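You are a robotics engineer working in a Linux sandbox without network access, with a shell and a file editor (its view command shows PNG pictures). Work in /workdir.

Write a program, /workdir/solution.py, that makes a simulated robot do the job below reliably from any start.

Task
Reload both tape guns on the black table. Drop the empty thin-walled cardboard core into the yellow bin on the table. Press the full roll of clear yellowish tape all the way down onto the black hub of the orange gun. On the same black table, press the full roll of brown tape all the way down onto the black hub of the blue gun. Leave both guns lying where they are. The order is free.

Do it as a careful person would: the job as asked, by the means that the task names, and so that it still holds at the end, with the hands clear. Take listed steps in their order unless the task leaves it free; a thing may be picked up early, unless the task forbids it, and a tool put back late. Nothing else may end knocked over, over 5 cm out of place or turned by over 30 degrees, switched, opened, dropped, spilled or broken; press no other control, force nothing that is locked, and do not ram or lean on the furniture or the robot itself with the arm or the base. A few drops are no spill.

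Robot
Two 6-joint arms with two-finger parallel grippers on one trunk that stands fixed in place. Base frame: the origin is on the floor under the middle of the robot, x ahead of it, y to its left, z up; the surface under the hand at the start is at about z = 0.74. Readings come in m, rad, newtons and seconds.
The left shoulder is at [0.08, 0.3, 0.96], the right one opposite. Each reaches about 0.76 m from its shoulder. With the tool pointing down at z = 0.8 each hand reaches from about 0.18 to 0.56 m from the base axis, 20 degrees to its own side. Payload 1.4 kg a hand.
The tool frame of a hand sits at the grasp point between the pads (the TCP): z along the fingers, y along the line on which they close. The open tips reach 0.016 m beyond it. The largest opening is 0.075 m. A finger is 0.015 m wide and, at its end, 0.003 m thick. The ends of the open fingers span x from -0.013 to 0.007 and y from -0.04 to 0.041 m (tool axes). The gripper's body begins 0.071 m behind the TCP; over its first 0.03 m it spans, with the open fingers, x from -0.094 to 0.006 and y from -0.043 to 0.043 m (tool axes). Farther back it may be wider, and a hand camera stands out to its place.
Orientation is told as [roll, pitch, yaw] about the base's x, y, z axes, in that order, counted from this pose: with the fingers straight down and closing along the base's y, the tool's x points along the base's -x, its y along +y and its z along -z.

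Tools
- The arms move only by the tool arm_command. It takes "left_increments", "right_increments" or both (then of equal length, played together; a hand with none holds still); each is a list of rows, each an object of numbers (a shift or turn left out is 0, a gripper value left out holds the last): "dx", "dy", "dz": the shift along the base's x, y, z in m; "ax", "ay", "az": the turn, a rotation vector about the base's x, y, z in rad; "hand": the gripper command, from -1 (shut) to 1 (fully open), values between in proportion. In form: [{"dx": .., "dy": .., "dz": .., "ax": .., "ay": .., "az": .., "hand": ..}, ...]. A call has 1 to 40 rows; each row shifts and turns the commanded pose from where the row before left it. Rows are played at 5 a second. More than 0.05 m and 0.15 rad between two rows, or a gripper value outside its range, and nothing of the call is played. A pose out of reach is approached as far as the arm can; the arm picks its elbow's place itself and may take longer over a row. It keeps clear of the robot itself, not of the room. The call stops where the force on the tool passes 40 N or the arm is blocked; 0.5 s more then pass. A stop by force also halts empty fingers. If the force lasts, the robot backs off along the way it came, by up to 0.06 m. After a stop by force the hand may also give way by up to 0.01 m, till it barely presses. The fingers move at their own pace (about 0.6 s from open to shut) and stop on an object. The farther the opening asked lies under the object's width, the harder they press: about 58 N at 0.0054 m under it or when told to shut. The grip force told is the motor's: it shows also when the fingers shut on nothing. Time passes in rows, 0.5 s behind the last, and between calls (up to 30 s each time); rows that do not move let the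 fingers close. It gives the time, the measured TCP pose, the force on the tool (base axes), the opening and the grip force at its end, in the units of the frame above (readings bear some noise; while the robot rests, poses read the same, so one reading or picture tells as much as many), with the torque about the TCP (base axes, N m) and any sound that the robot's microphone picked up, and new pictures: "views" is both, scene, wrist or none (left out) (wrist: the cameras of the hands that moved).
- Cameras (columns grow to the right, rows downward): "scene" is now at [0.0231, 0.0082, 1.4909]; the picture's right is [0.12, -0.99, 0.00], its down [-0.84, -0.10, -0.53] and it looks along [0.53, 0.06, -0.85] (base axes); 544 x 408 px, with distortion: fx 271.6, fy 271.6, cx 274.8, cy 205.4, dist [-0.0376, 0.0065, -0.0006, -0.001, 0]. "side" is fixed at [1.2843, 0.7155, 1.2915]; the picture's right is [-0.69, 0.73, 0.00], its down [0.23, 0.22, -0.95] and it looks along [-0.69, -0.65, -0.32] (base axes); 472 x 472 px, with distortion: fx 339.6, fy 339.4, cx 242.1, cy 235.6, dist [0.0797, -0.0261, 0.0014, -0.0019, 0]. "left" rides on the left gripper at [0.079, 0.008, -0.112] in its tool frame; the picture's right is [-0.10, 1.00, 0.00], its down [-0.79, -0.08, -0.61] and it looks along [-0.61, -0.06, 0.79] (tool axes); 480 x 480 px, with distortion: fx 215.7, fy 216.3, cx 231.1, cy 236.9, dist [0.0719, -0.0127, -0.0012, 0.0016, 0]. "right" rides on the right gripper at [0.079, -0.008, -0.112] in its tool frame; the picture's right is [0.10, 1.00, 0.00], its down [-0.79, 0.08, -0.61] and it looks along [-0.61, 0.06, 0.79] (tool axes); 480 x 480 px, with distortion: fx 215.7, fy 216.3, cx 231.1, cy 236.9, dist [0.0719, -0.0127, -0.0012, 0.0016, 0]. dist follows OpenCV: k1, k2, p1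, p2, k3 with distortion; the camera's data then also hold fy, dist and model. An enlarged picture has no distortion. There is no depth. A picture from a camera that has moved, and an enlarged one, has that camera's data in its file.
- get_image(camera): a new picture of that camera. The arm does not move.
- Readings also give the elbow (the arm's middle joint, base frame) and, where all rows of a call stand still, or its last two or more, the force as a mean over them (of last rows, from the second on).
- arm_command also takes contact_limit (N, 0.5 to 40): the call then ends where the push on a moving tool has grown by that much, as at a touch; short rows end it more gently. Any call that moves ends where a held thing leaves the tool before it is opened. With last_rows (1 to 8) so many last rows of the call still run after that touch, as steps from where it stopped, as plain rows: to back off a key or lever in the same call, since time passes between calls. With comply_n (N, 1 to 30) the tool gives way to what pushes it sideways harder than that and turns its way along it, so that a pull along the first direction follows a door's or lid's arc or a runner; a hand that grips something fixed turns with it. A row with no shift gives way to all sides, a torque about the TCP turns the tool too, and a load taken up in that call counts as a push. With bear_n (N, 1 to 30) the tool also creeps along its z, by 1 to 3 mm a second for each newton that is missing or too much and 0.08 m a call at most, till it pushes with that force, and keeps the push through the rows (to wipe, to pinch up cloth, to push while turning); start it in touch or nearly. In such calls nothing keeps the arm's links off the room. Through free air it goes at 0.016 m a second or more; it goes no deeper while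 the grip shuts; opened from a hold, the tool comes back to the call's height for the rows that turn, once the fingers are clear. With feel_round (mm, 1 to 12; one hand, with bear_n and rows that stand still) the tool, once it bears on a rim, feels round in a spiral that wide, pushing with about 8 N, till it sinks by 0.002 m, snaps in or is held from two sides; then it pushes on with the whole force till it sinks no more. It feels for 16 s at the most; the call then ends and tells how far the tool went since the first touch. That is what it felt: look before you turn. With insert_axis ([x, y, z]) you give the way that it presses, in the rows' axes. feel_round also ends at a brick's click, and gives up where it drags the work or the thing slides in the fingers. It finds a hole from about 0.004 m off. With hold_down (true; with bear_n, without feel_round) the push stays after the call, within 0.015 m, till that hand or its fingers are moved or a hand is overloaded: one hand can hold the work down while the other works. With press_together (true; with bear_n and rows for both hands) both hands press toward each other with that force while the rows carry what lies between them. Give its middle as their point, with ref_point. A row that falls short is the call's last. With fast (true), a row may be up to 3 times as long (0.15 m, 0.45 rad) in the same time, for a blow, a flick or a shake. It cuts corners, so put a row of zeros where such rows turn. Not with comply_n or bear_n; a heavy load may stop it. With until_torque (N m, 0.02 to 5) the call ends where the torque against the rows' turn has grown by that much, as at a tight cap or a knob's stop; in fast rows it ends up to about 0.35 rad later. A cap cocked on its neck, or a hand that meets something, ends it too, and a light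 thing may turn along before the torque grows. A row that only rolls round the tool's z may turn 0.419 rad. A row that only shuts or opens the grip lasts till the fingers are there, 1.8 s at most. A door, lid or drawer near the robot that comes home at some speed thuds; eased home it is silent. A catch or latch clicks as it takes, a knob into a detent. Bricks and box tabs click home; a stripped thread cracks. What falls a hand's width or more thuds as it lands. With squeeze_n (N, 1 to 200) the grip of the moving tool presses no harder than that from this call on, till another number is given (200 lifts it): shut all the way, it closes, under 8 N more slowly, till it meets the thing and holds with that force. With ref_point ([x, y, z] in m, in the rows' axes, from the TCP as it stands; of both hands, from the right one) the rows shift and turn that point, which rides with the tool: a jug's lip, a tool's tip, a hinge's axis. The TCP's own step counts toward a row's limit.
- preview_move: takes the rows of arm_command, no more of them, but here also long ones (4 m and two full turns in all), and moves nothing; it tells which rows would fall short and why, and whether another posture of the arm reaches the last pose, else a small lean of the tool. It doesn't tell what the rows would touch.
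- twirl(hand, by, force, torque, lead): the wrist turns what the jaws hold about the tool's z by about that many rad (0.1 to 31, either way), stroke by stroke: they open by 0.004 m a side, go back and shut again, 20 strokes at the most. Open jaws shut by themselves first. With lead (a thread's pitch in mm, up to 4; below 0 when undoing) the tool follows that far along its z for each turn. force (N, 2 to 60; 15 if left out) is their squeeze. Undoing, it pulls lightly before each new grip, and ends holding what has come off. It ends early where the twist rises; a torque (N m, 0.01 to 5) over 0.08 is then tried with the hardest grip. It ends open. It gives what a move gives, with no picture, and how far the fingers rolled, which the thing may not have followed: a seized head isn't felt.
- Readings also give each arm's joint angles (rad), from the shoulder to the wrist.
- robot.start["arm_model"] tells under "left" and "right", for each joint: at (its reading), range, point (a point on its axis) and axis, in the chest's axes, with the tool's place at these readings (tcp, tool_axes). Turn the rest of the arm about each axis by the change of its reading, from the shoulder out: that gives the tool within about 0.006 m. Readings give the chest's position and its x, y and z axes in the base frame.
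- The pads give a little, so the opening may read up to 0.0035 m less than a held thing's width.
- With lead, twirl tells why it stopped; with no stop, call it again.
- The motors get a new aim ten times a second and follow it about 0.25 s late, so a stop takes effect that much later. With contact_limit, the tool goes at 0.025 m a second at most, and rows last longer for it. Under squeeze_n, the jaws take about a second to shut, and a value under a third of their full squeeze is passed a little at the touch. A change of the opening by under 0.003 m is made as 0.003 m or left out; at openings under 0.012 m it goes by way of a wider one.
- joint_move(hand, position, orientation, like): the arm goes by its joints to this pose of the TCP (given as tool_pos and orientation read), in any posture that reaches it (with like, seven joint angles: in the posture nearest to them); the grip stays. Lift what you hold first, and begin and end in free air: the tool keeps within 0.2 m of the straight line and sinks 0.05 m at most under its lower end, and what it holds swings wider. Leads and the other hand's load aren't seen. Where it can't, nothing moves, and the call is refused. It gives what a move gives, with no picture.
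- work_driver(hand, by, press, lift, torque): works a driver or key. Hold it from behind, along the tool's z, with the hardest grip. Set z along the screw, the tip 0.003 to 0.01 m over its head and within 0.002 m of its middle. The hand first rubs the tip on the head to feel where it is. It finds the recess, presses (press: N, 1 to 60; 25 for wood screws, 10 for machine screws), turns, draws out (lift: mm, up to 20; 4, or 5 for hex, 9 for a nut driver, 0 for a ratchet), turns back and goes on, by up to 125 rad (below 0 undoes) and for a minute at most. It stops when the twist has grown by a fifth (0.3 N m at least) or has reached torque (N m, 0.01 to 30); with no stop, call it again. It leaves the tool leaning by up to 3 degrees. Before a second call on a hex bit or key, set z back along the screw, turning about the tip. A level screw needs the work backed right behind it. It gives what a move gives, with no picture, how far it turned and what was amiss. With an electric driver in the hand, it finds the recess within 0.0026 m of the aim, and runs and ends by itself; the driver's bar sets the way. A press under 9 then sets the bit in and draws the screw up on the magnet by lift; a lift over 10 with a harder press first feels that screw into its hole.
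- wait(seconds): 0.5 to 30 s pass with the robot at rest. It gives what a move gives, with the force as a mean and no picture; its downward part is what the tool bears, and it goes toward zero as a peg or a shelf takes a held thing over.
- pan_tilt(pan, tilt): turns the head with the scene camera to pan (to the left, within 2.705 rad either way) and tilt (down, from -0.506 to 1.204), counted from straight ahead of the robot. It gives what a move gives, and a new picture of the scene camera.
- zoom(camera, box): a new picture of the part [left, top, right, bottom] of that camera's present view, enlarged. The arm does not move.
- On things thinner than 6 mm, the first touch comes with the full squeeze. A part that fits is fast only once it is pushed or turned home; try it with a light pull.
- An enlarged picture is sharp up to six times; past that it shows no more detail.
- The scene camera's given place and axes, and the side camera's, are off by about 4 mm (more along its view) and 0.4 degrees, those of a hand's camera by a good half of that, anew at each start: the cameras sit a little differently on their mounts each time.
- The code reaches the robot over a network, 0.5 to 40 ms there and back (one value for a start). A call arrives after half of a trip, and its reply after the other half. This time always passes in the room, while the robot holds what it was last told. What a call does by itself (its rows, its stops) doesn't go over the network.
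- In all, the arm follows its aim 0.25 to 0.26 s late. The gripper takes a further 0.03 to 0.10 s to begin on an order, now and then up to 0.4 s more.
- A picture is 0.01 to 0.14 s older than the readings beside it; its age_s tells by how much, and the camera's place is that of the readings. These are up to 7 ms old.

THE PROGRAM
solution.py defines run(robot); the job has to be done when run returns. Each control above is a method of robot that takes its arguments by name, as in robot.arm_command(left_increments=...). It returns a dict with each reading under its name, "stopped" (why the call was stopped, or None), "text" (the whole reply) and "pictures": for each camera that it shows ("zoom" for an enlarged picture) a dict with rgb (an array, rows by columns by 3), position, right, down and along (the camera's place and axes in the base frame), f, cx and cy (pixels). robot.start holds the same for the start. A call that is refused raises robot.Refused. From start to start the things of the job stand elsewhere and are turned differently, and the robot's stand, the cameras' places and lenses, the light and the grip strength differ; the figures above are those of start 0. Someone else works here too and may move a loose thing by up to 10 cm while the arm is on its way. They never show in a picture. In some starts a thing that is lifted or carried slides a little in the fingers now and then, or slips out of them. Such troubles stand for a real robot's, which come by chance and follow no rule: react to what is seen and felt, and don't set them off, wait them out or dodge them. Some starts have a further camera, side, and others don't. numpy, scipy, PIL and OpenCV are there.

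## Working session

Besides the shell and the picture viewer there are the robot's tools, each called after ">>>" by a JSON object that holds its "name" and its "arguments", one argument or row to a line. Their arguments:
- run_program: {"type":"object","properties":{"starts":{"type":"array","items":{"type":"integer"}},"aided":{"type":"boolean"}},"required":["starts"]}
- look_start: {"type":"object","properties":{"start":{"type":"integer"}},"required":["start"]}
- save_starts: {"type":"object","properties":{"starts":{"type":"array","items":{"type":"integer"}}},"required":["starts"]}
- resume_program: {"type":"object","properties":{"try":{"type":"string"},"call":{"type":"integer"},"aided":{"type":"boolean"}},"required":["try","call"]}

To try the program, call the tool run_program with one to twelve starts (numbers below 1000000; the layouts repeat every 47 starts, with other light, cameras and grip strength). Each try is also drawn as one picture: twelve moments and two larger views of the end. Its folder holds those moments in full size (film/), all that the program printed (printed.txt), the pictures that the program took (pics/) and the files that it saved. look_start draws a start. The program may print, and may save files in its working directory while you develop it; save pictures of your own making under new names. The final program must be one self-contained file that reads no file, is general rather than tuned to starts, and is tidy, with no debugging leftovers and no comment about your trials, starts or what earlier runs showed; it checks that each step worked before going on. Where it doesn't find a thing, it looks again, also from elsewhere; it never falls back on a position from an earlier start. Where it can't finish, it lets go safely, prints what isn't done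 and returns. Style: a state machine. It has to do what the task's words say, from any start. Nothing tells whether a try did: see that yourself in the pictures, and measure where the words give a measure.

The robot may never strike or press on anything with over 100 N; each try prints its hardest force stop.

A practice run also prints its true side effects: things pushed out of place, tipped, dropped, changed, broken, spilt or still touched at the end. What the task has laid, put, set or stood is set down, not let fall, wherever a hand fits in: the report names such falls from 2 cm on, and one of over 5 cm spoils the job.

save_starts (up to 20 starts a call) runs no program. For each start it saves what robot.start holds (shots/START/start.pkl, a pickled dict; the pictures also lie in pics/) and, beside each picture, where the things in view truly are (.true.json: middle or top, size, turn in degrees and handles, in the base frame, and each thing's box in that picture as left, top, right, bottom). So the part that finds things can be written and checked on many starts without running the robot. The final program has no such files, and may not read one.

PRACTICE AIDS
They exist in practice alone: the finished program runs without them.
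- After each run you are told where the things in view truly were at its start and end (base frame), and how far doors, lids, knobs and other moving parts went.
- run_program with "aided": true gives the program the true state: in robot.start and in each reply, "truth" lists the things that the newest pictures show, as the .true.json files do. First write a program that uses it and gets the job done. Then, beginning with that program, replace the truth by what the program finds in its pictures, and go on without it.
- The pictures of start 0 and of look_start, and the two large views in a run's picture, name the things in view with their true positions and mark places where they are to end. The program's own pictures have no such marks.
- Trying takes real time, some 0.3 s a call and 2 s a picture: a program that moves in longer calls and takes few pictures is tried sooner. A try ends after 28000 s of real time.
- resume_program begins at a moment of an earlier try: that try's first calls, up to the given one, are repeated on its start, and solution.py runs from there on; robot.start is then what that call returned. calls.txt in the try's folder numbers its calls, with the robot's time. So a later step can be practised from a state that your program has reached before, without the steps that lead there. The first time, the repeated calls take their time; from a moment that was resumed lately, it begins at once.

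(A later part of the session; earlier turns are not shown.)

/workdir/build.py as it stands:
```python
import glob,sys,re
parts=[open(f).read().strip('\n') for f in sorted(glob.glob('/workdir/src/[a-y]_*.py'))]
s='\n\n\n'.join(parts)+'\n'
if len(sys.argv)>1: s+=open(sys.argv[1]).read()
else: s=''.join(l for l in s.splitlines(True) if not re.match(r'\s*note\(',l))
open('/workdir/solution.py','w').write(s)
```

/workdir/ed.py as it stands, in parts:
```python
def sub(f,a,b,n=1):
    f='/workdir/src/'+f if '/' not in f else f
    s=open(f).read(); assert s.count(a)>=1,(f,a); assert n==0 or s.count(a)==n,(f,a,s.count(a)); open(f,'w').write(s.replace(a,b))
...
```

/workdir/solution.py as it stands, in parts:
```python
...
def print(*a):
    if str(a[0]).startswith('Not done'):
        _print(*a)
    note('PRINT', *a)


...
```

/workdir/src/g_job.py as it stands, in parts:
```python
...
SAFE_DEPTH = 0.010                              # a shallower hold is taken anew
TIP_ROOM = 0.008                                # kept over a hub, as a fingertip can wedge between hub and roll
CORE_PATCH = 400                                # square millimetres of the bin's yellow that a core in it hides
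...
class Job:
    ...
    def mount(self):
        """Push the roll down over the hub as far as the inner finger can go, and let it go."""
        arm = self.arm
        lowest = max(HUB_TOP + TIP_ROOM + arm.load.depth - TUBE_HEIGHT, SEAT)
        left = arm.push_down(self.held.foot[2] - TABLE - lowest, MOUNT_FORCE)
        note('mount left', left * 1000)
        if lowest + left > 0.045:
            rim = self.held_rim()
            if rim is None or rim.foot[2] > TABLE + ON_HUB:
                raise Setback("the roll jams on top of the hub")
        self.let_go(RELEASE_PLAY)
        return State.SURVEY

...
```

>>> {"name": "run_program", "arguments": {
  "starts": [477123,14,11,35,41,45],
  "aided": true
}}

```text
start 477123: the program ran to its end; ended at 221 s after 185 calls; force stops 0; side effects: none; picture: runs/041_start477123/film.png
truly, at the start (base frame, m): empty tape core middle [0.348, -0.191, 0.776], turned -8.0 degrees; parts bin middle [0.679, -0.482, 0.802], turned 146.0 degrees; clear tape roll middle [0.347, -0.405, 0.776], turned -46.0 degrees; orange tape gun hub top [0.447, -0.128, 0.746], turned -90.0 degrees; brown tape stock roll middle [0.546, 0.272, 0.776], turned 33.0 degrees; blue tape gun hub top [0.51, 0.12, 0.747], turned -90.0 degrees; sixth clear tape length middle [0.364, -0.35, 0.776], turned to 0.0 degrees (shut 0.0, open 140.0); orange gun wiper middle [0.446, -0.246, 0.782], turned to 0.0 degrees (shut -20.0, open 50.0); seventh clear tape length middle [0.343, -0.348, 0.776], turned to 0.0 degrees (shut 0.0, open 140.0); eighth clear tape length middle [0.322, -0.353, 0.776], turned to 0.0 degrees (shut 0.0, open 140.0); clear tape end middle [0.305, -0.366, 0.776], turned to 0.0 degrees (shut 0.0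, open 140.0); orange gun roller middle [0.511, -0.226, 0.782], turned to -0.0 degrees (shut 0.0, open 360.0); orange gun brake knob middle [0.447, -0.128, 0.823], turned to 0.0 degrees (shut 0.0, open 180.0); orange gun tape guide middle [0.538, -0.208, 0.786], turned to -0.2 degrees (shut 0.0, open 38.0); orange gun hub middle [0.447, -0.129, 0.777], turned to -0.0 degrees (shut 0.0, open 360.0); blue gun brake knob middle [0.51, 0.12, 0.823], turned to 0.0 degrees (shut 0.0, open 180.0)
truly, at the end (base frame, m): empty tape core middle [0.698, -0.478, 0.78], turned -52.0 degrees; parts bin middle [0.679, -0.482, 0.802], turned 146.0 degrees; clear tape roll middle [0.447, -0.128, 0.782], turned -32.0 degrees; orange tape gun hub top [0.446, -0.129, 0.746], turned -89.0 degrees; brown tape stock roll middle [0.509, 0.117, 0.782], turned 14.0 degrees; blue tape gun hub top [0.509, 0.116, 0.746], turned -88.0 degrees
truly, parts that move: sixth clear tape length turns from 0 (shut) to 140 (open) degrees: 0 at the start, 0 to 0 on the way, 0 at the end; orange gun wiper turns from -20 (shut) to 50 (open) degrees: 0 at the start, 0 to 0 on the way, 0 at the end; seventh clear tape length turns from 0 (shut) to 140 (open) degrees: 0 at the start, 0 to 0 on the way, 0 at the end; eighth clear tape length turns from 0 (shut) to 140 (open) degrees: 0 at the start, 0 to 0 on the way, 0 at the end; clear tape end turns from 0 (shut) to 140 (open) degrees: 0 at the start, 0 to 0 on the way, 0 at the end; orange gun roller turns from 0 (shut) to 360 (open) degrees: -0 at the start, -0 to -0 on the way, -0 at the end; orange gun brake knob turns from 0 (shut) to 180 (open) degrees: 0 at the start, 0 to 0 on the way, 0 at the end; orange gun tape guide turns from 0 (shut)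 to 38 (open) degrees: -0.2 at the start, -0.2 to -0.2 on the way, -0.2 at the end

start 14: the program ran to its end; ended at 218 s after 165 calls; force stops 0; side effects: none; picture: runs/041_start14/film.png
truly, at the start (base frame, m): empty tape core middle [0.223, -0.12, 0.776], turned 60.0 degrees; parts bin middle [0.588, -0.674, 0.802], turned -68.0 degrees; clear tape roll middle [0.234, -0.517, 0.776], turned 79.0 degrees; orange tape gun hub top [0.473, -0.23, 0.746], turned -135.0 degrees; brown tape stock roll middle [0.639, 0.024, 0.776], turned -10.0 degrees; blue tape gun hub top [0.693, -0.099, 0.747], turned -135.0 degrees; orange gun wiper middle [0.389, -0.313, 0.782], turned to 0.0 degrees (shut -20.0, open 50.0); orange gun brake knob middle [0.473, -0.23, 0.823], turned to 0.0 degrees (shut 0.0, open 180.0); orange gun roller middle [0.449, -0.344, 0.782], turned to -0.0 degrees (shut 0.0, open 360.0); orange gun tape guide middle [0.481, -0.351, 0.786], turned to -0.2 degrees (shut 0.0, open 38.0); orange gun hub middle [0.472, -0.23, 0.777], turned to -0.0 degrees (shut 0.0, open 360.0); orange gun hub spring middle [0.507, -0.221, 0.778], slid to -0.0 (shut 0.0, open 0.004); orange tape gun middle [0.51, -0.32, 0.782], turned -135.0 degrees; blue gun wiper middle [0.608, -0.182, 0.782], turned to -0.0 degrees (shut -20.0, open 50.0); blue gun roller middle [0.669, -0.214, 0.782], turned to 1.9 degrees (shut 0.0, open 360.0); blue gun tape guide middle [0.701, -0.22, 0.786], turned to -0.2 degrees (shut 0.0, open 38.0)
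truly, at the end (base frame, m): empty tape core middle [0.575, -0.695, 0.78], turned -54.0 degrees; parts bin middle [0.588, -0.674, 0.802], turned -69.0 degrees; clear tape roll middle [0.473, -0.23, 0.782], turned 115.0 degrees; orange tape gun hub top [0.472, -0.23, 0.746], turned -135.0 degrees; brown tape stock roll middle [0.685, -0.103, 0.782], turned 7.0 degrees; blue tape gun hub top [0.684, -0.103, 0.746], turned -130.0 degrees; orange gun wiper middle [0.388, -0.313, 0.782], turned to 0.0 degrees (shut -20.0, open 50.0)
truly, parts that move: orange gun wiper turns from -20 (shut) to 50 (open) degrees: 0 at the start, 0 to 0 on the way, 0 at the end; orange gun brake knob turns from 0 (shut) to 180 (open) degrees: 0 at the start, 0 to 0 on the way, 0 at the end; orange gun roller turns from 0 (shut) to 360 (open) degrees: -0 at the start, -0 to -0 on the way, -0 at the end; orange gun tape guide turns from 0 (shut) to 38 (open) degrees: -0.2 at the start, -0.2 to -0.2 on the way, -0.2 at the end; orange gun hub turns from 0 (shut) to 360 (open) degrees: -0 at the start, -5 to -0 on the way, -5 at the end; orange gun hub spring slides from 0 (shut) to 4 (open) mm: -0 at the start, -0 to 1.9 on the way, 1.6 at the end; blue gun wiper turns from -20 (shut) to 50 (open) degrees: -0 at the start, -0 to -0 on the way, -0 at the end; blue gun roller turns from 0 (shut) to 360 (open) degrees: 1.9 at the start, 1.8 to 1.9 on the way, 1.8 at the end

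start 11: the program ran to its end; ended at 301 s after 230 calls; force stops 0; side effects: none; picture: runs/041_start11/film.png
truly, at the start (base frame, m): empty tape core middle [0.34, -0.213, 0.776], turned -38.0 degrees; parts bin middle [0.558, -0.705, 0.802], turned -87.0 degrees; clear tape roll middle [0.243, -0.364, 0.776], turned 5.0 degrees; orange tape gun hub top [0.473, -0.23, 0.746], turned -135.0 degrees; brown tape stock roll middle [0.672, 0.178, 0.776], turned 43.0 degrees; blue tape gun hub top [0.693, -0.099, 0.747], turned -135.0 degrees; orange gun wiper middle [0.389, -0.313, 0.782], turned to 0.0 degrees (shut -20.0, open 50.0); orange gun brake knob middle [0.473, -0.23, 0.823], turned to 0.0 degrees (shut 0.0, open 180.0); orange gun roller middle [0.449, -0.344, 0.782], turned to -0.0 degrees (shut 0.0, open 360.0); orange gun tape guide middle [0.481, -0.351, 0.786], turned to -0.2 degrees (shut 0.0, open 38.0); orange gun hub middle [0.472, -0.23, 0.777], turned to -0.0 degrees (shut 0.0, open 360.0); first clear tape length middle [0.298, -0.349, 0.776], turned to -0.0 degrees (shut 0.0, open 140.0); second clear tape length middle [0.288, -0.329, 0.776], turned to -0.0 degrees (shut 0.0, open 140.0); orange gun hub spring middle [0.507, -0.221, 0.778], slid to -0.0 (shut 0.0, open 0.004); orange tape gun middle [0.51, -0.32, 0.782], turned -135.0 degrees; blue gun wiper middle [0.608, -0.182, 0.782], turned to -0.0 degrees (shut -20.0, open 50.0)
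truly, at the end (base frame, m): empty tape core middle [0.556, -0.721, 0.78], turned -142.0 degrees; parts bin middle [0.558, -0.705, 0.802], turned -87.0 degrees; clear tape roll middle [0.473, -0.23, 0.782], turned 24.0 degrees; orange tape gun hub top [0.472, -0.23, 0.746], turned -135.0 degrees; brown tape stock roll middle [0.69, -0.102, 0.782], turned 8.0 degrees; blue tape gun hub top [0.689, -0.102, 0.746], turned -132.0 degrees; orange gun wiper middle [0.388, -0.313, 0.782], turned to 0.0 degrees (shut -20.0, open 50.0)
truly, parts that move: orange gun wiper turns from -20 (shut) to 50 (open) degrees: 0 at the start, 0 to 0 on the way, 0 at the end; orange gun brake knob turns from 0 (shut) to 180 (open) degrees: 0 at the start, 0 to 0 on the way, 0 at the end; orange gun roller turns from 0 (shut) to 360 (open) degrees: -0 at the start, -0 to -0 on the way, -0 at the end; orange gun tape guide turns from 0 (shut) to 38 (open) degrees: -0.2 at the start, -0.2 to -0.2 on the way, -0.2 at the end; orange gun hub turns from 0 (shut) to 360 (open) degrees: -0 at the start, -6.2 to -0 on the way, -6.2 at the end; first clear tape length turns from 0 (shut) to 140 (open) degrees: -0 at the start, -0.1 to -0 on the way, -0 at the end; second clear tape length turns from 0 (shut) to 140 (open) degrees: -0 at the start, -0 to -0 on the way, 0 at the end; orange gun hub spring slides from 0 (shut) to 4 (open) mm: -0 at the start, -0 to 2.4 on the way, 1.6 at the end

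start 35: the program ran to its end; ended at 208 s after 173 calls; force stops 0; side effects: none; picture: runs/041_start35/film.png
truly, at the start (base frame, m): empty tape core middle [0.26, 0.007, 0.776], turned 157.0 degrees; parts bin middle [0.817, -0.282, 0.802], turned 76.0 degrees; clear tape roll middle [0.421, -0.293, 0.776], turned 67.0 degrees; orange tape gun hub top [0.447, 0.022, 0.746], turned -90.0 degrees; brown tape stock roll middle [0.447, 0.462, 0.776], turned -55.0 degrees; blue tape gun hub top [0.51, 0.27, 0.747], turned -90.0 degrees; seventh clear tape length middle [0.37, -0.319, 0.776], turned to 0.0 degrees (shut 0.0, open 140.0); sixth clear tape length middle [0.364, -0.298, 0.776], turned to 0.0 degrees (shut 0.0, open 140.0); eighth clear tape length middle [0.383, -0.336, 0.776], turned to 0.0 degrees (shut 0.0, open 140.0); fifth clear tape length middle [0.366, -0.277, 0.776], turned to -0.0 degrees (shut 0.0, open 140.0); blue gun brake knob middle [0.51, 0.27, 0.823], turned to 0.0 degrees (shut 0.0, open 180.0); blue gun hub middle [0.51, 0.27, 0.777], turned to -0.1 degrees (shut 0.0, open 360.0); blue gun hub spring middle [0.528, 0.301, 0.778], slid to -0.0 (shut 0.0, open 0.004); blue gun wiper middle [0.509, 0.152, 0.782], turned to -0.0 degrees (shut -20.0, open 50.0); orange gun wiper middle [0.446, -0.096, 0.782], turned to 0.0 degrees (shut -20.0, open 50.0); blue gun roller middle [0.574, 0.172, 0.782], turned to 1.9 degrees (shut 0.0, open 360.0)
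truly, at the end (base frame, m): empty tape core middle [0.823, -0.273, 0.78], turned 91.0 degrees; parts bin middle [0.817, -0.282, 0.802], turned 76.0 degrees; clear tape roll middle [0.445, 0.023, 0.782], turned 117.0 degrees; orange tape gun hub top [0.445, 0.023, 0.746], turned -90.0 degrees; brown tape stock roll middle [0.509, 0.269, 0.782], turned -78.0 degrees; blue tape gun hub top [0.508, 0.268, 0.746], turned -89.0 degrees
truly, parts that move: seventh clear tape length turns from 0 (shut) to 140 (open) degrees: 0 at the start, 0 to 0 on the way, 0 at the end; sixth clear tape length turns from 0 (shut) to 140 (open) degrees: 0 at the start, 0 to 0 on the way, 0 at the end; eighth clear tape length turns from 0 (shut) to 140 (open) degrees: 0 at the start, 0 to 0 on the way, 0 at the end; fifth clear tape length turns from 0 (shut) to 140 (open) degrees: -0 at the start, -0 to -0 on the way, 0 at the end; blue gun brake knob turns from 0 (shut) to 180 (open) degrees: 0 at the start, 0 to 0 on the way, 0 at the end; blue gun hub turns from 0 (shut) to 360 (open) degrees: -0.1 at the start, -4.3 to -0.1 on the way, -4.2 at the end; blue gun hub spring slides from 0 (shut) to 4 (open) mm: -0 at the start, -0 to 1.8 on the way, 1.2 at the end; blue gun wiper turns from -20 (shut) to 50 (open) degrees: -0 at the start, -0 to -0 on the way, 0 at the end

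start 41: the program ran to its end; ended at 234 s after 184 calls; force stops 0; side effects: none; picture: runs/041_start41/film.png
truly, at the start (base frame, m): empty tape core middle [0.271, -0.105, 0.776], turned -107.0 degrees; parts bin middle [0.822, -0.262, 0.802], turned 5.0 degrees; clear tape roll middle [0.548, -0.199, 0.776], turned -53.0 degrees; orange tape gun hub top [0.447, 0.022, 0.746], turned -90.0 degrees; brown tape stock roll middle [0.326, 0.554, 0.776], turned -19.0 degrees; blue tape gun hub top [0.51, 0.27, 0.747], turned -90.0 degrees; blue gun brake knob middle [0.51, 0.27, 0.823], turned to 0.0 degrees (shut 0.0, open 180.0); blue gun hub middle [0.51, 0.27, 0.777], turned to -0.1 degrees (shut 0.0, open 360.0); blue gun hub spring middle [0.528, 0.301, 0.778], slid to -0.0 (shut 0.0, open 0.004); blue gun wiper middle [0.509, 0.152, 0.782], turned to -0.0 degrees (shut -20.0, open 50.0); orange gun wiper middle [0.446, -0.096, 0.782], turned to 0.0 degrees (shut -20.0, open 50.0); blue gun roller middle [0.574, 0.172, 0.782], turned to 1.9 degrees (shut 0.0, open 360.0); blue gun tape guide middle [0.601, 0.19, 0.786], turned to -0.2 degrees (shut 0.0, open 38.0); blue tape gun middle [0.6, 0.232, 0.782], turned -90.0 degrees; orange gun roller middle [0.511, -0.076, 0.782], turned to -0.0 degrees (shut 0.0, open 360.0); orange gun hub spring middle [0.465, 0.053, 0.778], slid to -0.0 (shut 0.0, open 0.004)
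truly, at the end (base frame, m): empty tape core middle [0.85, -0.276, 0.78], turned -146.0 degrees; parts bin middle [0.822, -0.262, 0.802], turned 5.0 degrees; clear tape roll middle [0.448, 0.024, 0.782], turned -68.0 degrees; orange tape gun hub top [0.448, 0.024, 0.746], turned -91.0 degrees; brown tape stock roll middle [0.51, 0.269, 0.782], turned -75.0 degrees; blue tape gun hub top [0.509, 0.269, 0.746], turned -89.0 degrees
truly, parts that move: blue gun brake knob turns from 0 (shut) to 180 (open) degrees: 0 at the start, 0 to 0 on the way, 0 at the end; blue gun hub turns from 0 (shut) to 360 (open) degrees: -0.1 at the start, -0.2 to 1 on the way, -0.2 at the end; blue gun hub spring slides from 0 (shut) to 4 (open) mm: -0 at the start, -0 to 1.4 on the way, 1.2 at the end; blue gun wiper turns from -20 (shut) to 50 (open) degrees: -0 at the start, -0 to -0 on the way, 0 at the end; orange gun wiper turns from -20 (shut) to 50 (open) degrees: 0 at the start, 0 to 0 on the way, -0 at the end; blue gun roller turns from 0 (shut) to 360 (open) degrees: 1.9 at the start, 1.8 to 1.9 on the way, 1.8 at the end; blue gun tape guide turns from 0 (shut) to 38 (open) degrees: -0.2 at the start, -0.2 to -0.2 on the way, -0.2 at the end; orange gun roller turns from 0 (shut) to 360 (open) degrees: -0 at the start, -0 to -0 on the way, -0 at the end

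start 45: the program ran to its end; ended at 239 s after 200 calls; force stops 0; side effects: none; picture: runs/041_start45/film.png
truly, at the start (base frame, m): empty tape core middle [0.239, -0.256, 0.776], turned 161.0 degrees; parts bin middle [0.749, -0.446, 0.802], turned 123.0 degrees; clear tape roll middle [0.507, -0.458, 0.776], turned -153.0 degrees; orange tape gun hub top [0.497, -0.128, 0.746], turned -90.0 degrees; brown tape stock roll middle [0.556, 0.277, 0.776], turned 3.0 degrees; blue tape gun hub top [0.56, 0.12, 0.747], turned -90.0 degrees; orange gun wiper middle [0.496, -0.246, 0.782], turned to 0.0 degrees (shut -20.0, open 50.0); orange gun roller middle [0.561, -0.226, 0.782], turned to -0.0 degrees (shut 0.0, open 360.0); orange gun brake knob middle [0.497, -0.128, 0.823], turned to 0.0 degrees (shut 0.0, open 180.0); orange gun hub middle [0.497, -0.129, 0.777], turned to -0.0 degrees (shut 0.0, open 360.0); orange gun tape guide middle [0.588, -0.208, 0.786], turned to -0.2 degrees (shut 0.0, open 38.0); blue gun brake knob middle [0.56, 0.12, 0.823], turned to 0.0 degrees (shut 0.0, open 180.0); orange gun hub spring middle [0.515, -0.097, 0.778], slid to -0.0 (shut 0.0, open 0.004); blue gun hub spring middle [0.578, 0.151, 0.778], slid to -0.0 (shut 0.0, open 0.004); blue gun hub middle [0.56, 0.12, 0.777], turned to -0.1 degrees (shut 0.0, open 360.0); orange tape gun middle [0.587, -0.166, 0.782], turned -90.0 degrees
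truly, at the end (base frame, m): empty tape core middle [0.75, -0.465, 0.78], turned 79.0 degrees; parts bin middle [0.749, -0.446, 0.802], turned 123.0 degrees; clear tape roll middle [0.498, -0.127, 0.782], turned -134.0 degrees; orange tape gun hub top [0.497, -0.128, 0.746], turned -90.0 degrees; brown tape stock roll middle [0.558, 0.119, 0.782], turned 21.0 degrees; blue tape gun hub top [0.557, 0.118, 0.746], turned -89.0 degrees
truly, parts that move: orange gun wiper turns from -20 (shut) to 50 (open) degrees: 0 at the start, 0 to 0 on the way, -0 at the end; orange gun roller turns from 0 (shut) to 360 (open) degrees: -0 at the start, -0 to -0 on the way, -0 at the end; orange gun brake knob turns from 0 (shut) to 180 (open) degrees: 0 at the start, 0 to 0 on the way, 0 at the end; orange gun hub turns from 0 (shut) to 360 (open) degrees: -0 at the start, -1.8 to 0.3 on the way, -1.8 at the end; orange gun tape guide turns from 0 (shut) to 38 (open) degrees: -0.2 at the start, -0.2 to -0.2 on the way, -0.2 at the end; blue gun brake knob turns from 0 (shut) to 180 (open) degrees: 0 at the start, 0 to 0 on the way, 0 at the end; orange gun hub spring slides from 0 (shut) to 4 (open) mm: -0 at the start, -0 to 2.9 on the way, 2 at the end; blue gun hub spring slides from 0 (shut) to 4 (open) mm: -0 at the start, -0 to 1.5 on the way, 1.2 at the end
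```

```bash
cd /workdir && python3 t_mount.py | grep "^041"; for s in 477123 14 11; do echo == $s; grep -v "zoom scene\|cpu\|pan_tilt\|get_image" runs/041_start$s/log.txt | cut -c1-200 | awk '/===== MOUNT brown/{p=1} /===== SURVEY/{p=0} p' | tail -22; done; grep -h "PRINT" runs/041_*/log.txt
```

```text
041_start11        clear depth 26.2 left  -0.8 foot before 35 after 6  tip-hubtop 8.8 gun shift 1.0
041_start11        brown depth 26.2 left  -5.5 foot before 20 after 6  tip-hubtop -6.2 gun shift 1.0
041_start14        clear depth 25.2 left  -1.4 foot before 32 after 6  tip-hubtop 6.8 gun shift 1.0
041_start14        brown depth 25.2 left  -6.7 foot before 19 after 6  tip-hubtop -6.2 gun shift 2.0
041_start35        clear depth 23.9 left  -0.6 foot before 32 after 6  tip-hubtop 8.1 gun shift 3.2
041_start35        brown depth 23.9 left  -0.5 foot before 32 after 6  tip-hubtop 8.1 gun shift 2.2
041_start41        clear depth 19.5 left  -5.4 foot before 23 after 6  tip-hubtop 3.5 gun shift 2.2
041_start41        brown depth 25.1 left   0.4 foot before 34 after 6  tip-hubtop 8.9 gun shift 1.0
041_start45        clear depth 16.0 left  -0.5 foot before 24 after 6  tip-hubtop 8.0 gun shift 0.0
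041_start45        brown depth 21.7 left   1.9 foot before 33 after 6  tip-hubtop 11.3 gun shift 3.0
041_start477123    clear depth 24.4 left   0.5 foot before 33 after 6  tip-hubtop 8.6 gun shift 1.4
041_start477123    brown depth 22.8 left  -4.2 foot before 26 after 6  tip-hubtop 3.2 gun shift 4.1
== 477123
      # ===== MOUNT brown
      # 148 arm_command l n3 t171.6 pos[0.5259, 0.163, 0.8779] gap 0.0209 F[1.2, 0.9, -1.2]
      #    TRUE brown [0.513, 0.121, 0.849] t0 yNone
      # 149 arm_command l n3 t172.7 pos[0.5243, 0.1642, 0.8689] gap 0.0209 F[1.7, -0.5, 0.3]
      #    TRUE brown [0.511, 0.121, 0.84] t0 yNone
      # 150 arm_command l n3 t173.8 pos[0.5246, 0.1634, 0.8644] gap 0.0209 F[1.4, 0.0, 2.6]
      #    TRUE brown [0.511, 0.121, 0.836] t0 yNone | Bhub [0.51, 0.12, 0.746] tNone y-90.0
      # 151 arm_command l n3 t174.9 pos[0.5243, 0.1626, 0.8521] gap 0.0209 F[0.2, 0.6, -0.1]
      #    TRUE brown [0.511, 0.121, 0.824] t0 yNone
      # 152 arm_command l n3 t176.0 pos[0.5241, 0.1631, 0.8424] gap 0.0209 F[-6.5, 1.6, 0.2]
      #    TRUE brown [0.511, 0.12, 0.814] t0 yNone
      # 153 arm_command l n3 t177.1 pos[0.5244, 0.1636, 0.831] gap 0.0209 F[0.6, -0.7, -1.1]
      #    TRUE brown [0.511, 0.12, 0.802] t0 yNone | Bhub [0.51, 0.12, 0.747] tNone y-90.0
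      # mount left -4.185
      # 154 arm_command l n2 t178.0 pos[0.5237, 0.1641, 0.8285] gap 0.0209 F[0.1, 0.3, -2.4]
      #    TRUE brown [0.51, 0.121, 0.8] t0 yNone | Bhub [0.51, 0.12, 0.746] tNone y-90.0
      # 155 arm_command l n4 t179.5 pos[0.5242, 0.1653, 0.8288] gap 0.0338 F[2.0, -0.6, -0.7]
      #    TRUE brown [0.509, 0.117, 0.782] t0 yNone | Bhub [0.509, 0.116, 0.746] tNone y-88.0
      # 156 arm_command l n2 t180.5 pos[0.5195, 0.1666, 0.8313] gap 0.0338 F[0.6, -0.5, -3.3]
      # 157 arm_command l n3 t181.6 pos[0.5251, 0.1644, 0.8505] gap 0.0338 F[-1.7, -0.5, -2.2]
      # 158 arm_command l n4 t182.9 pos[0.5245, 0.1643, 0.8881] gap 0.0338 F[-1.2, -0.3, -2.0]
== 14
      # 125 arm_command r n3 t160.5 pos[0.6981, -0.1445, 0.8739] gap 0.0213 F[0.9, 0.4, -1.5]
      #    TRUE brown [0.693, -0.1, 0.841] t1 yNone | Bhub [0.693, -0.099, 0.746] tNone y-135.0
      # 126 arm_command r n3 t161.7 pos[0.699, -0.1436, 0.8694] gap 0.0213 F[0.4, 0.4, -1.2]
      #    TRUE brown [0.695, -0.1, 0.837] t1 yNone
      # 127 arm_command r n3 t162.8 pos[0.7011, -0.1438, 0.8688] gap 0.0213 F[-1.1, -0.1, 1.4]
      #    TRUE brown [0.696, -0.099, 0.837] t1 yNone | Bhub [0.695, -0.098, 0.746] tNone y-136.0
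      # 128 arm_command r n3 t163.9 pos[0.7016, -0.143, 0.8678] gap 0.0213 F[-4.6, -2.0, 1.7]
      #    TRUE brown [0.698, -0.098, 0.837] t2 yNone | Bhub [0.697, -0.098, 0.746] tNone y-137.0
      # 129 arm_command r n3 t165.1 pos[0.7018, -0.143, 0.8673] gap 0.0213 F[-8.2, -1.3, 2.2]
      #    TRUE Bhub [0.697, -0.097, 0.746] tNone y-137.0
      # 130 arm_command r n3 t166.2 pos[0.7015, -0.1431, 0.8671] gap 0.0213 F[-2.2, 0.2, 2.9]
      # 131 arm_command r n3 t167.3 pos[0.7017, -0.1429, 0.8656] gap 0.0213 F[-6.5, -1.5, 5.2]
      #    TRUE brown [0.698, -0.098, 0.836] t2 yNone | Bhub [0.698, -0.097, 0.746] tNone y-137.0
      # 132 arm_command r n3 t168.4 pos[0.6908, -0.1478, 0.8273] gap 0.0213 F[-7.7, -1.9, -1.1]
      #    TRUE brown [0.685, -0.105, 0.795] t3 yNone | Bhub [0.684, -0.105, 0.746] tNone y-130.0
      # mount left -6.691
      # 133 arm_command r n2 t169.4 pos[0.6902, -0.1464, 0.8273] gap 0.0213 F[2.5, 0.1, 0.4]
      # 134 arm_command r n4 t170.9 pos[0.6911, -0.1482, 0.8278] gap 0.0333 F[2.1, 0.5, -0.6]
      #    TRUE brown [0.685, -0.103, 0.782] t0 yNone | Bhub [0.684, -0.103, 0.746] tNone y-130.0
      # 135 arm_command r n2 t171.8 pos[0.6894, -0.1488, 0.8286] gap 0.0333 F[0.5, -0.1, -1.4]
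      # 136 arm_command r n3 t173.0 pos[0.6896, -0.1478, 0.8442] gap 0.0333 F[-0.2, -0.1, -3.1]
      # 137 arm_command r n4 t174.3 pos[0.6917, -0.1474, 0.8892] gap 0.0333 F[-0.6, -0.7, -1.9]
== 11
      # 188 arm_command r n3 t242.7 pos[0.6949, -0.1452, 0.8756] gap 0.0186 F[-4.4, -1.7, -3.0]
      #    TRUE brown [0.695, -0.1, 0.839] t0 yNone | Bhub [0.693, -0.099, 0.746] tNone y-135.0
      # 189 arm_command r n3 t243.9 pos[0.6962, -0.1445, 0.8733] gap 0.0186 F[2.3, 0.1, 1.0]
      #    TRUE brown [0.696, -0.099, 0.837] t1 yNone | Bhub [0.695, -0.098, 0.746] tNone y-136.0
      # 190 arm_command r n3 t245.0 pos[0.6966, -0.1449, 0.8722] gap 0.0186 F[-16.0, -4.5, 0.1]
      #    TRUE brown [0.697, -0.098, 0.837] t1 yNone | Bhub [0.696, -0.098, 0.746] tNone y-136.0
      # 191 arm_command r n3 t246.1 pos[0.6985, -0.1429, 0.872] gap 0.0186 F[-0.9, -0.6, 2.7]
      #    TRUE brown [0.7, -0.097, 0.837] t2 yNone | Bhub [0.7, -0.097, 0.746] tNone y-138.0
      # 192 arm_command r n3 t247.3 pos[0.6993, -0.1432, 0.8715] gap 0.0186 F[-8.9, -2.7, 2.2]
      #    TRUE brown [0.701, -0.097, 0.837] t2 yNone
      # 193 arm_command r n3 t248.4 pos[0.6927, -0.1471, 0.8511] gap 0.0186 F[-5.5, -1.6, 0.2]
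      #    TRUE brown [0.693, -0.101, 0.815] t1 yNone | Bhub [0.692, -0.101, 0.746] tNone y-134.0
      # 194 arm_command r n3 t249.5 pos[0.6913, -0.1468, 0.833] gap 0.0186 F[0.0, 0.1, -0.6]
      #    TRUE brown [0.691, -0.102, 0.796] t1 yNone | Bhub [0.69, -0.102, 0.746] tNone y-133.0
      # mount left -5.492
      # 195 arm_command r n2 t250.5 pos[0.6896, -0.1461, 0.8308] gap 0.0186 F[4.4, 0.8, -1.3]
      #    TRUE brown [0.69, -0.102, 0.794] t2 yNone | Bhub [0.689, -0.102, 0.746] tNone y-132.0
      # 196 arm_command r n4 t252.8 pos[0.6897, -0.1474, 0.8303] gap 0.0336 F[0.2, 0.0, 0.0]
      #    TRUE brown [0.69, -0.102, 0.782] t0 yNone
      # 197 arm_command r n2 t253.8 pos[0.6861, -0.1468, 0.8306] gap 0.0336 F[2.8, 0.3, -2.3]
      # 198 arm_command r n3 t254.9 pos[0.6913, -0.1456, 0.8543] gap 0.0336 F[11.1, 3.1, -0.6]
      # 199 arm_command r n4 t256.2 pos[0.6886, -0.1472, 0.8867] gap 0.0336 F[-7.1, -1.7, -2.4]
      # PRINT Setback in GRASP: the right arm stopped: stopped in row 5 (right hand): the held thing left the tool; the commanded pose is now the measured one.
      # PRINT Setback in APPROACH: the core tube isn't where it was.
      # PRINT Setback in ALIGN: the left arm stopped: stopped in row 8 (left hand): the held thing left the tool; the commanded pose is now the measured one.
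      # PRINT Setback in APPROACH: the core tube isn't where it was.
```

```bash
cd /workdir && cat > /tmp/e.py <<'E'
import sys; sys.path.insert(0,'/workdir')
from ed import *
sub('g_job.py','TIP_ROOM = 0.008 ','TIP_ROOM = 0.011 ')
sub('g_job.py','"""Push the roll down over the hub as far as the inner finger can go, and let it go."""','"""Push the roll down over the hub until the inner finger nears the hub\'s top, and let it go."""')
E
python3 /tmp/e.py && python3 build.py && cp solution.py solution_v10.py.bak && rm -rf src_v10 && cp -r src src_v10 && awk 'length>120' solution.py; python3 -c "
import random
random.seed(10)
L=list(range(47)); random.shuffle(L)
S=[47*random.randrange(12100,15000)+l for l in L]
for i in range(0,47,12): print(S[i:i+12],[s%47 for s in S[i:i+12]])
"
```

```text
[671930, 639168, 614938, 629213, 697054, 674398, 655440, 652636, 659181, 581218, 694399, 681221] [18, 15, 37, 24, 44, 42, 25, 41, 6, 16, 21, 3]
[631185, 665328, 598815, 611885, 648209, 614577, 575811, 574818, 664307, 626677, 685460, 695346] [22, 43, 35, 39, 32, 5, 14, 8, 9, 26, 12, 28]
[582584, 671429, 584297, 597512, 642689, 677904, 640711, 684418, 597531, 590452, 587298, 653721] [19, 34, 40, 1, 11, 23, 7, 4, 20, 38, 33, 45]
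[600717, 605471, 635847, 652107, 648425, 654475, 615981, 699766, 621602, 596291, 687552] [10, 17, 31, 29, 13, 0, 46, 30, 27, 2, 36]
```

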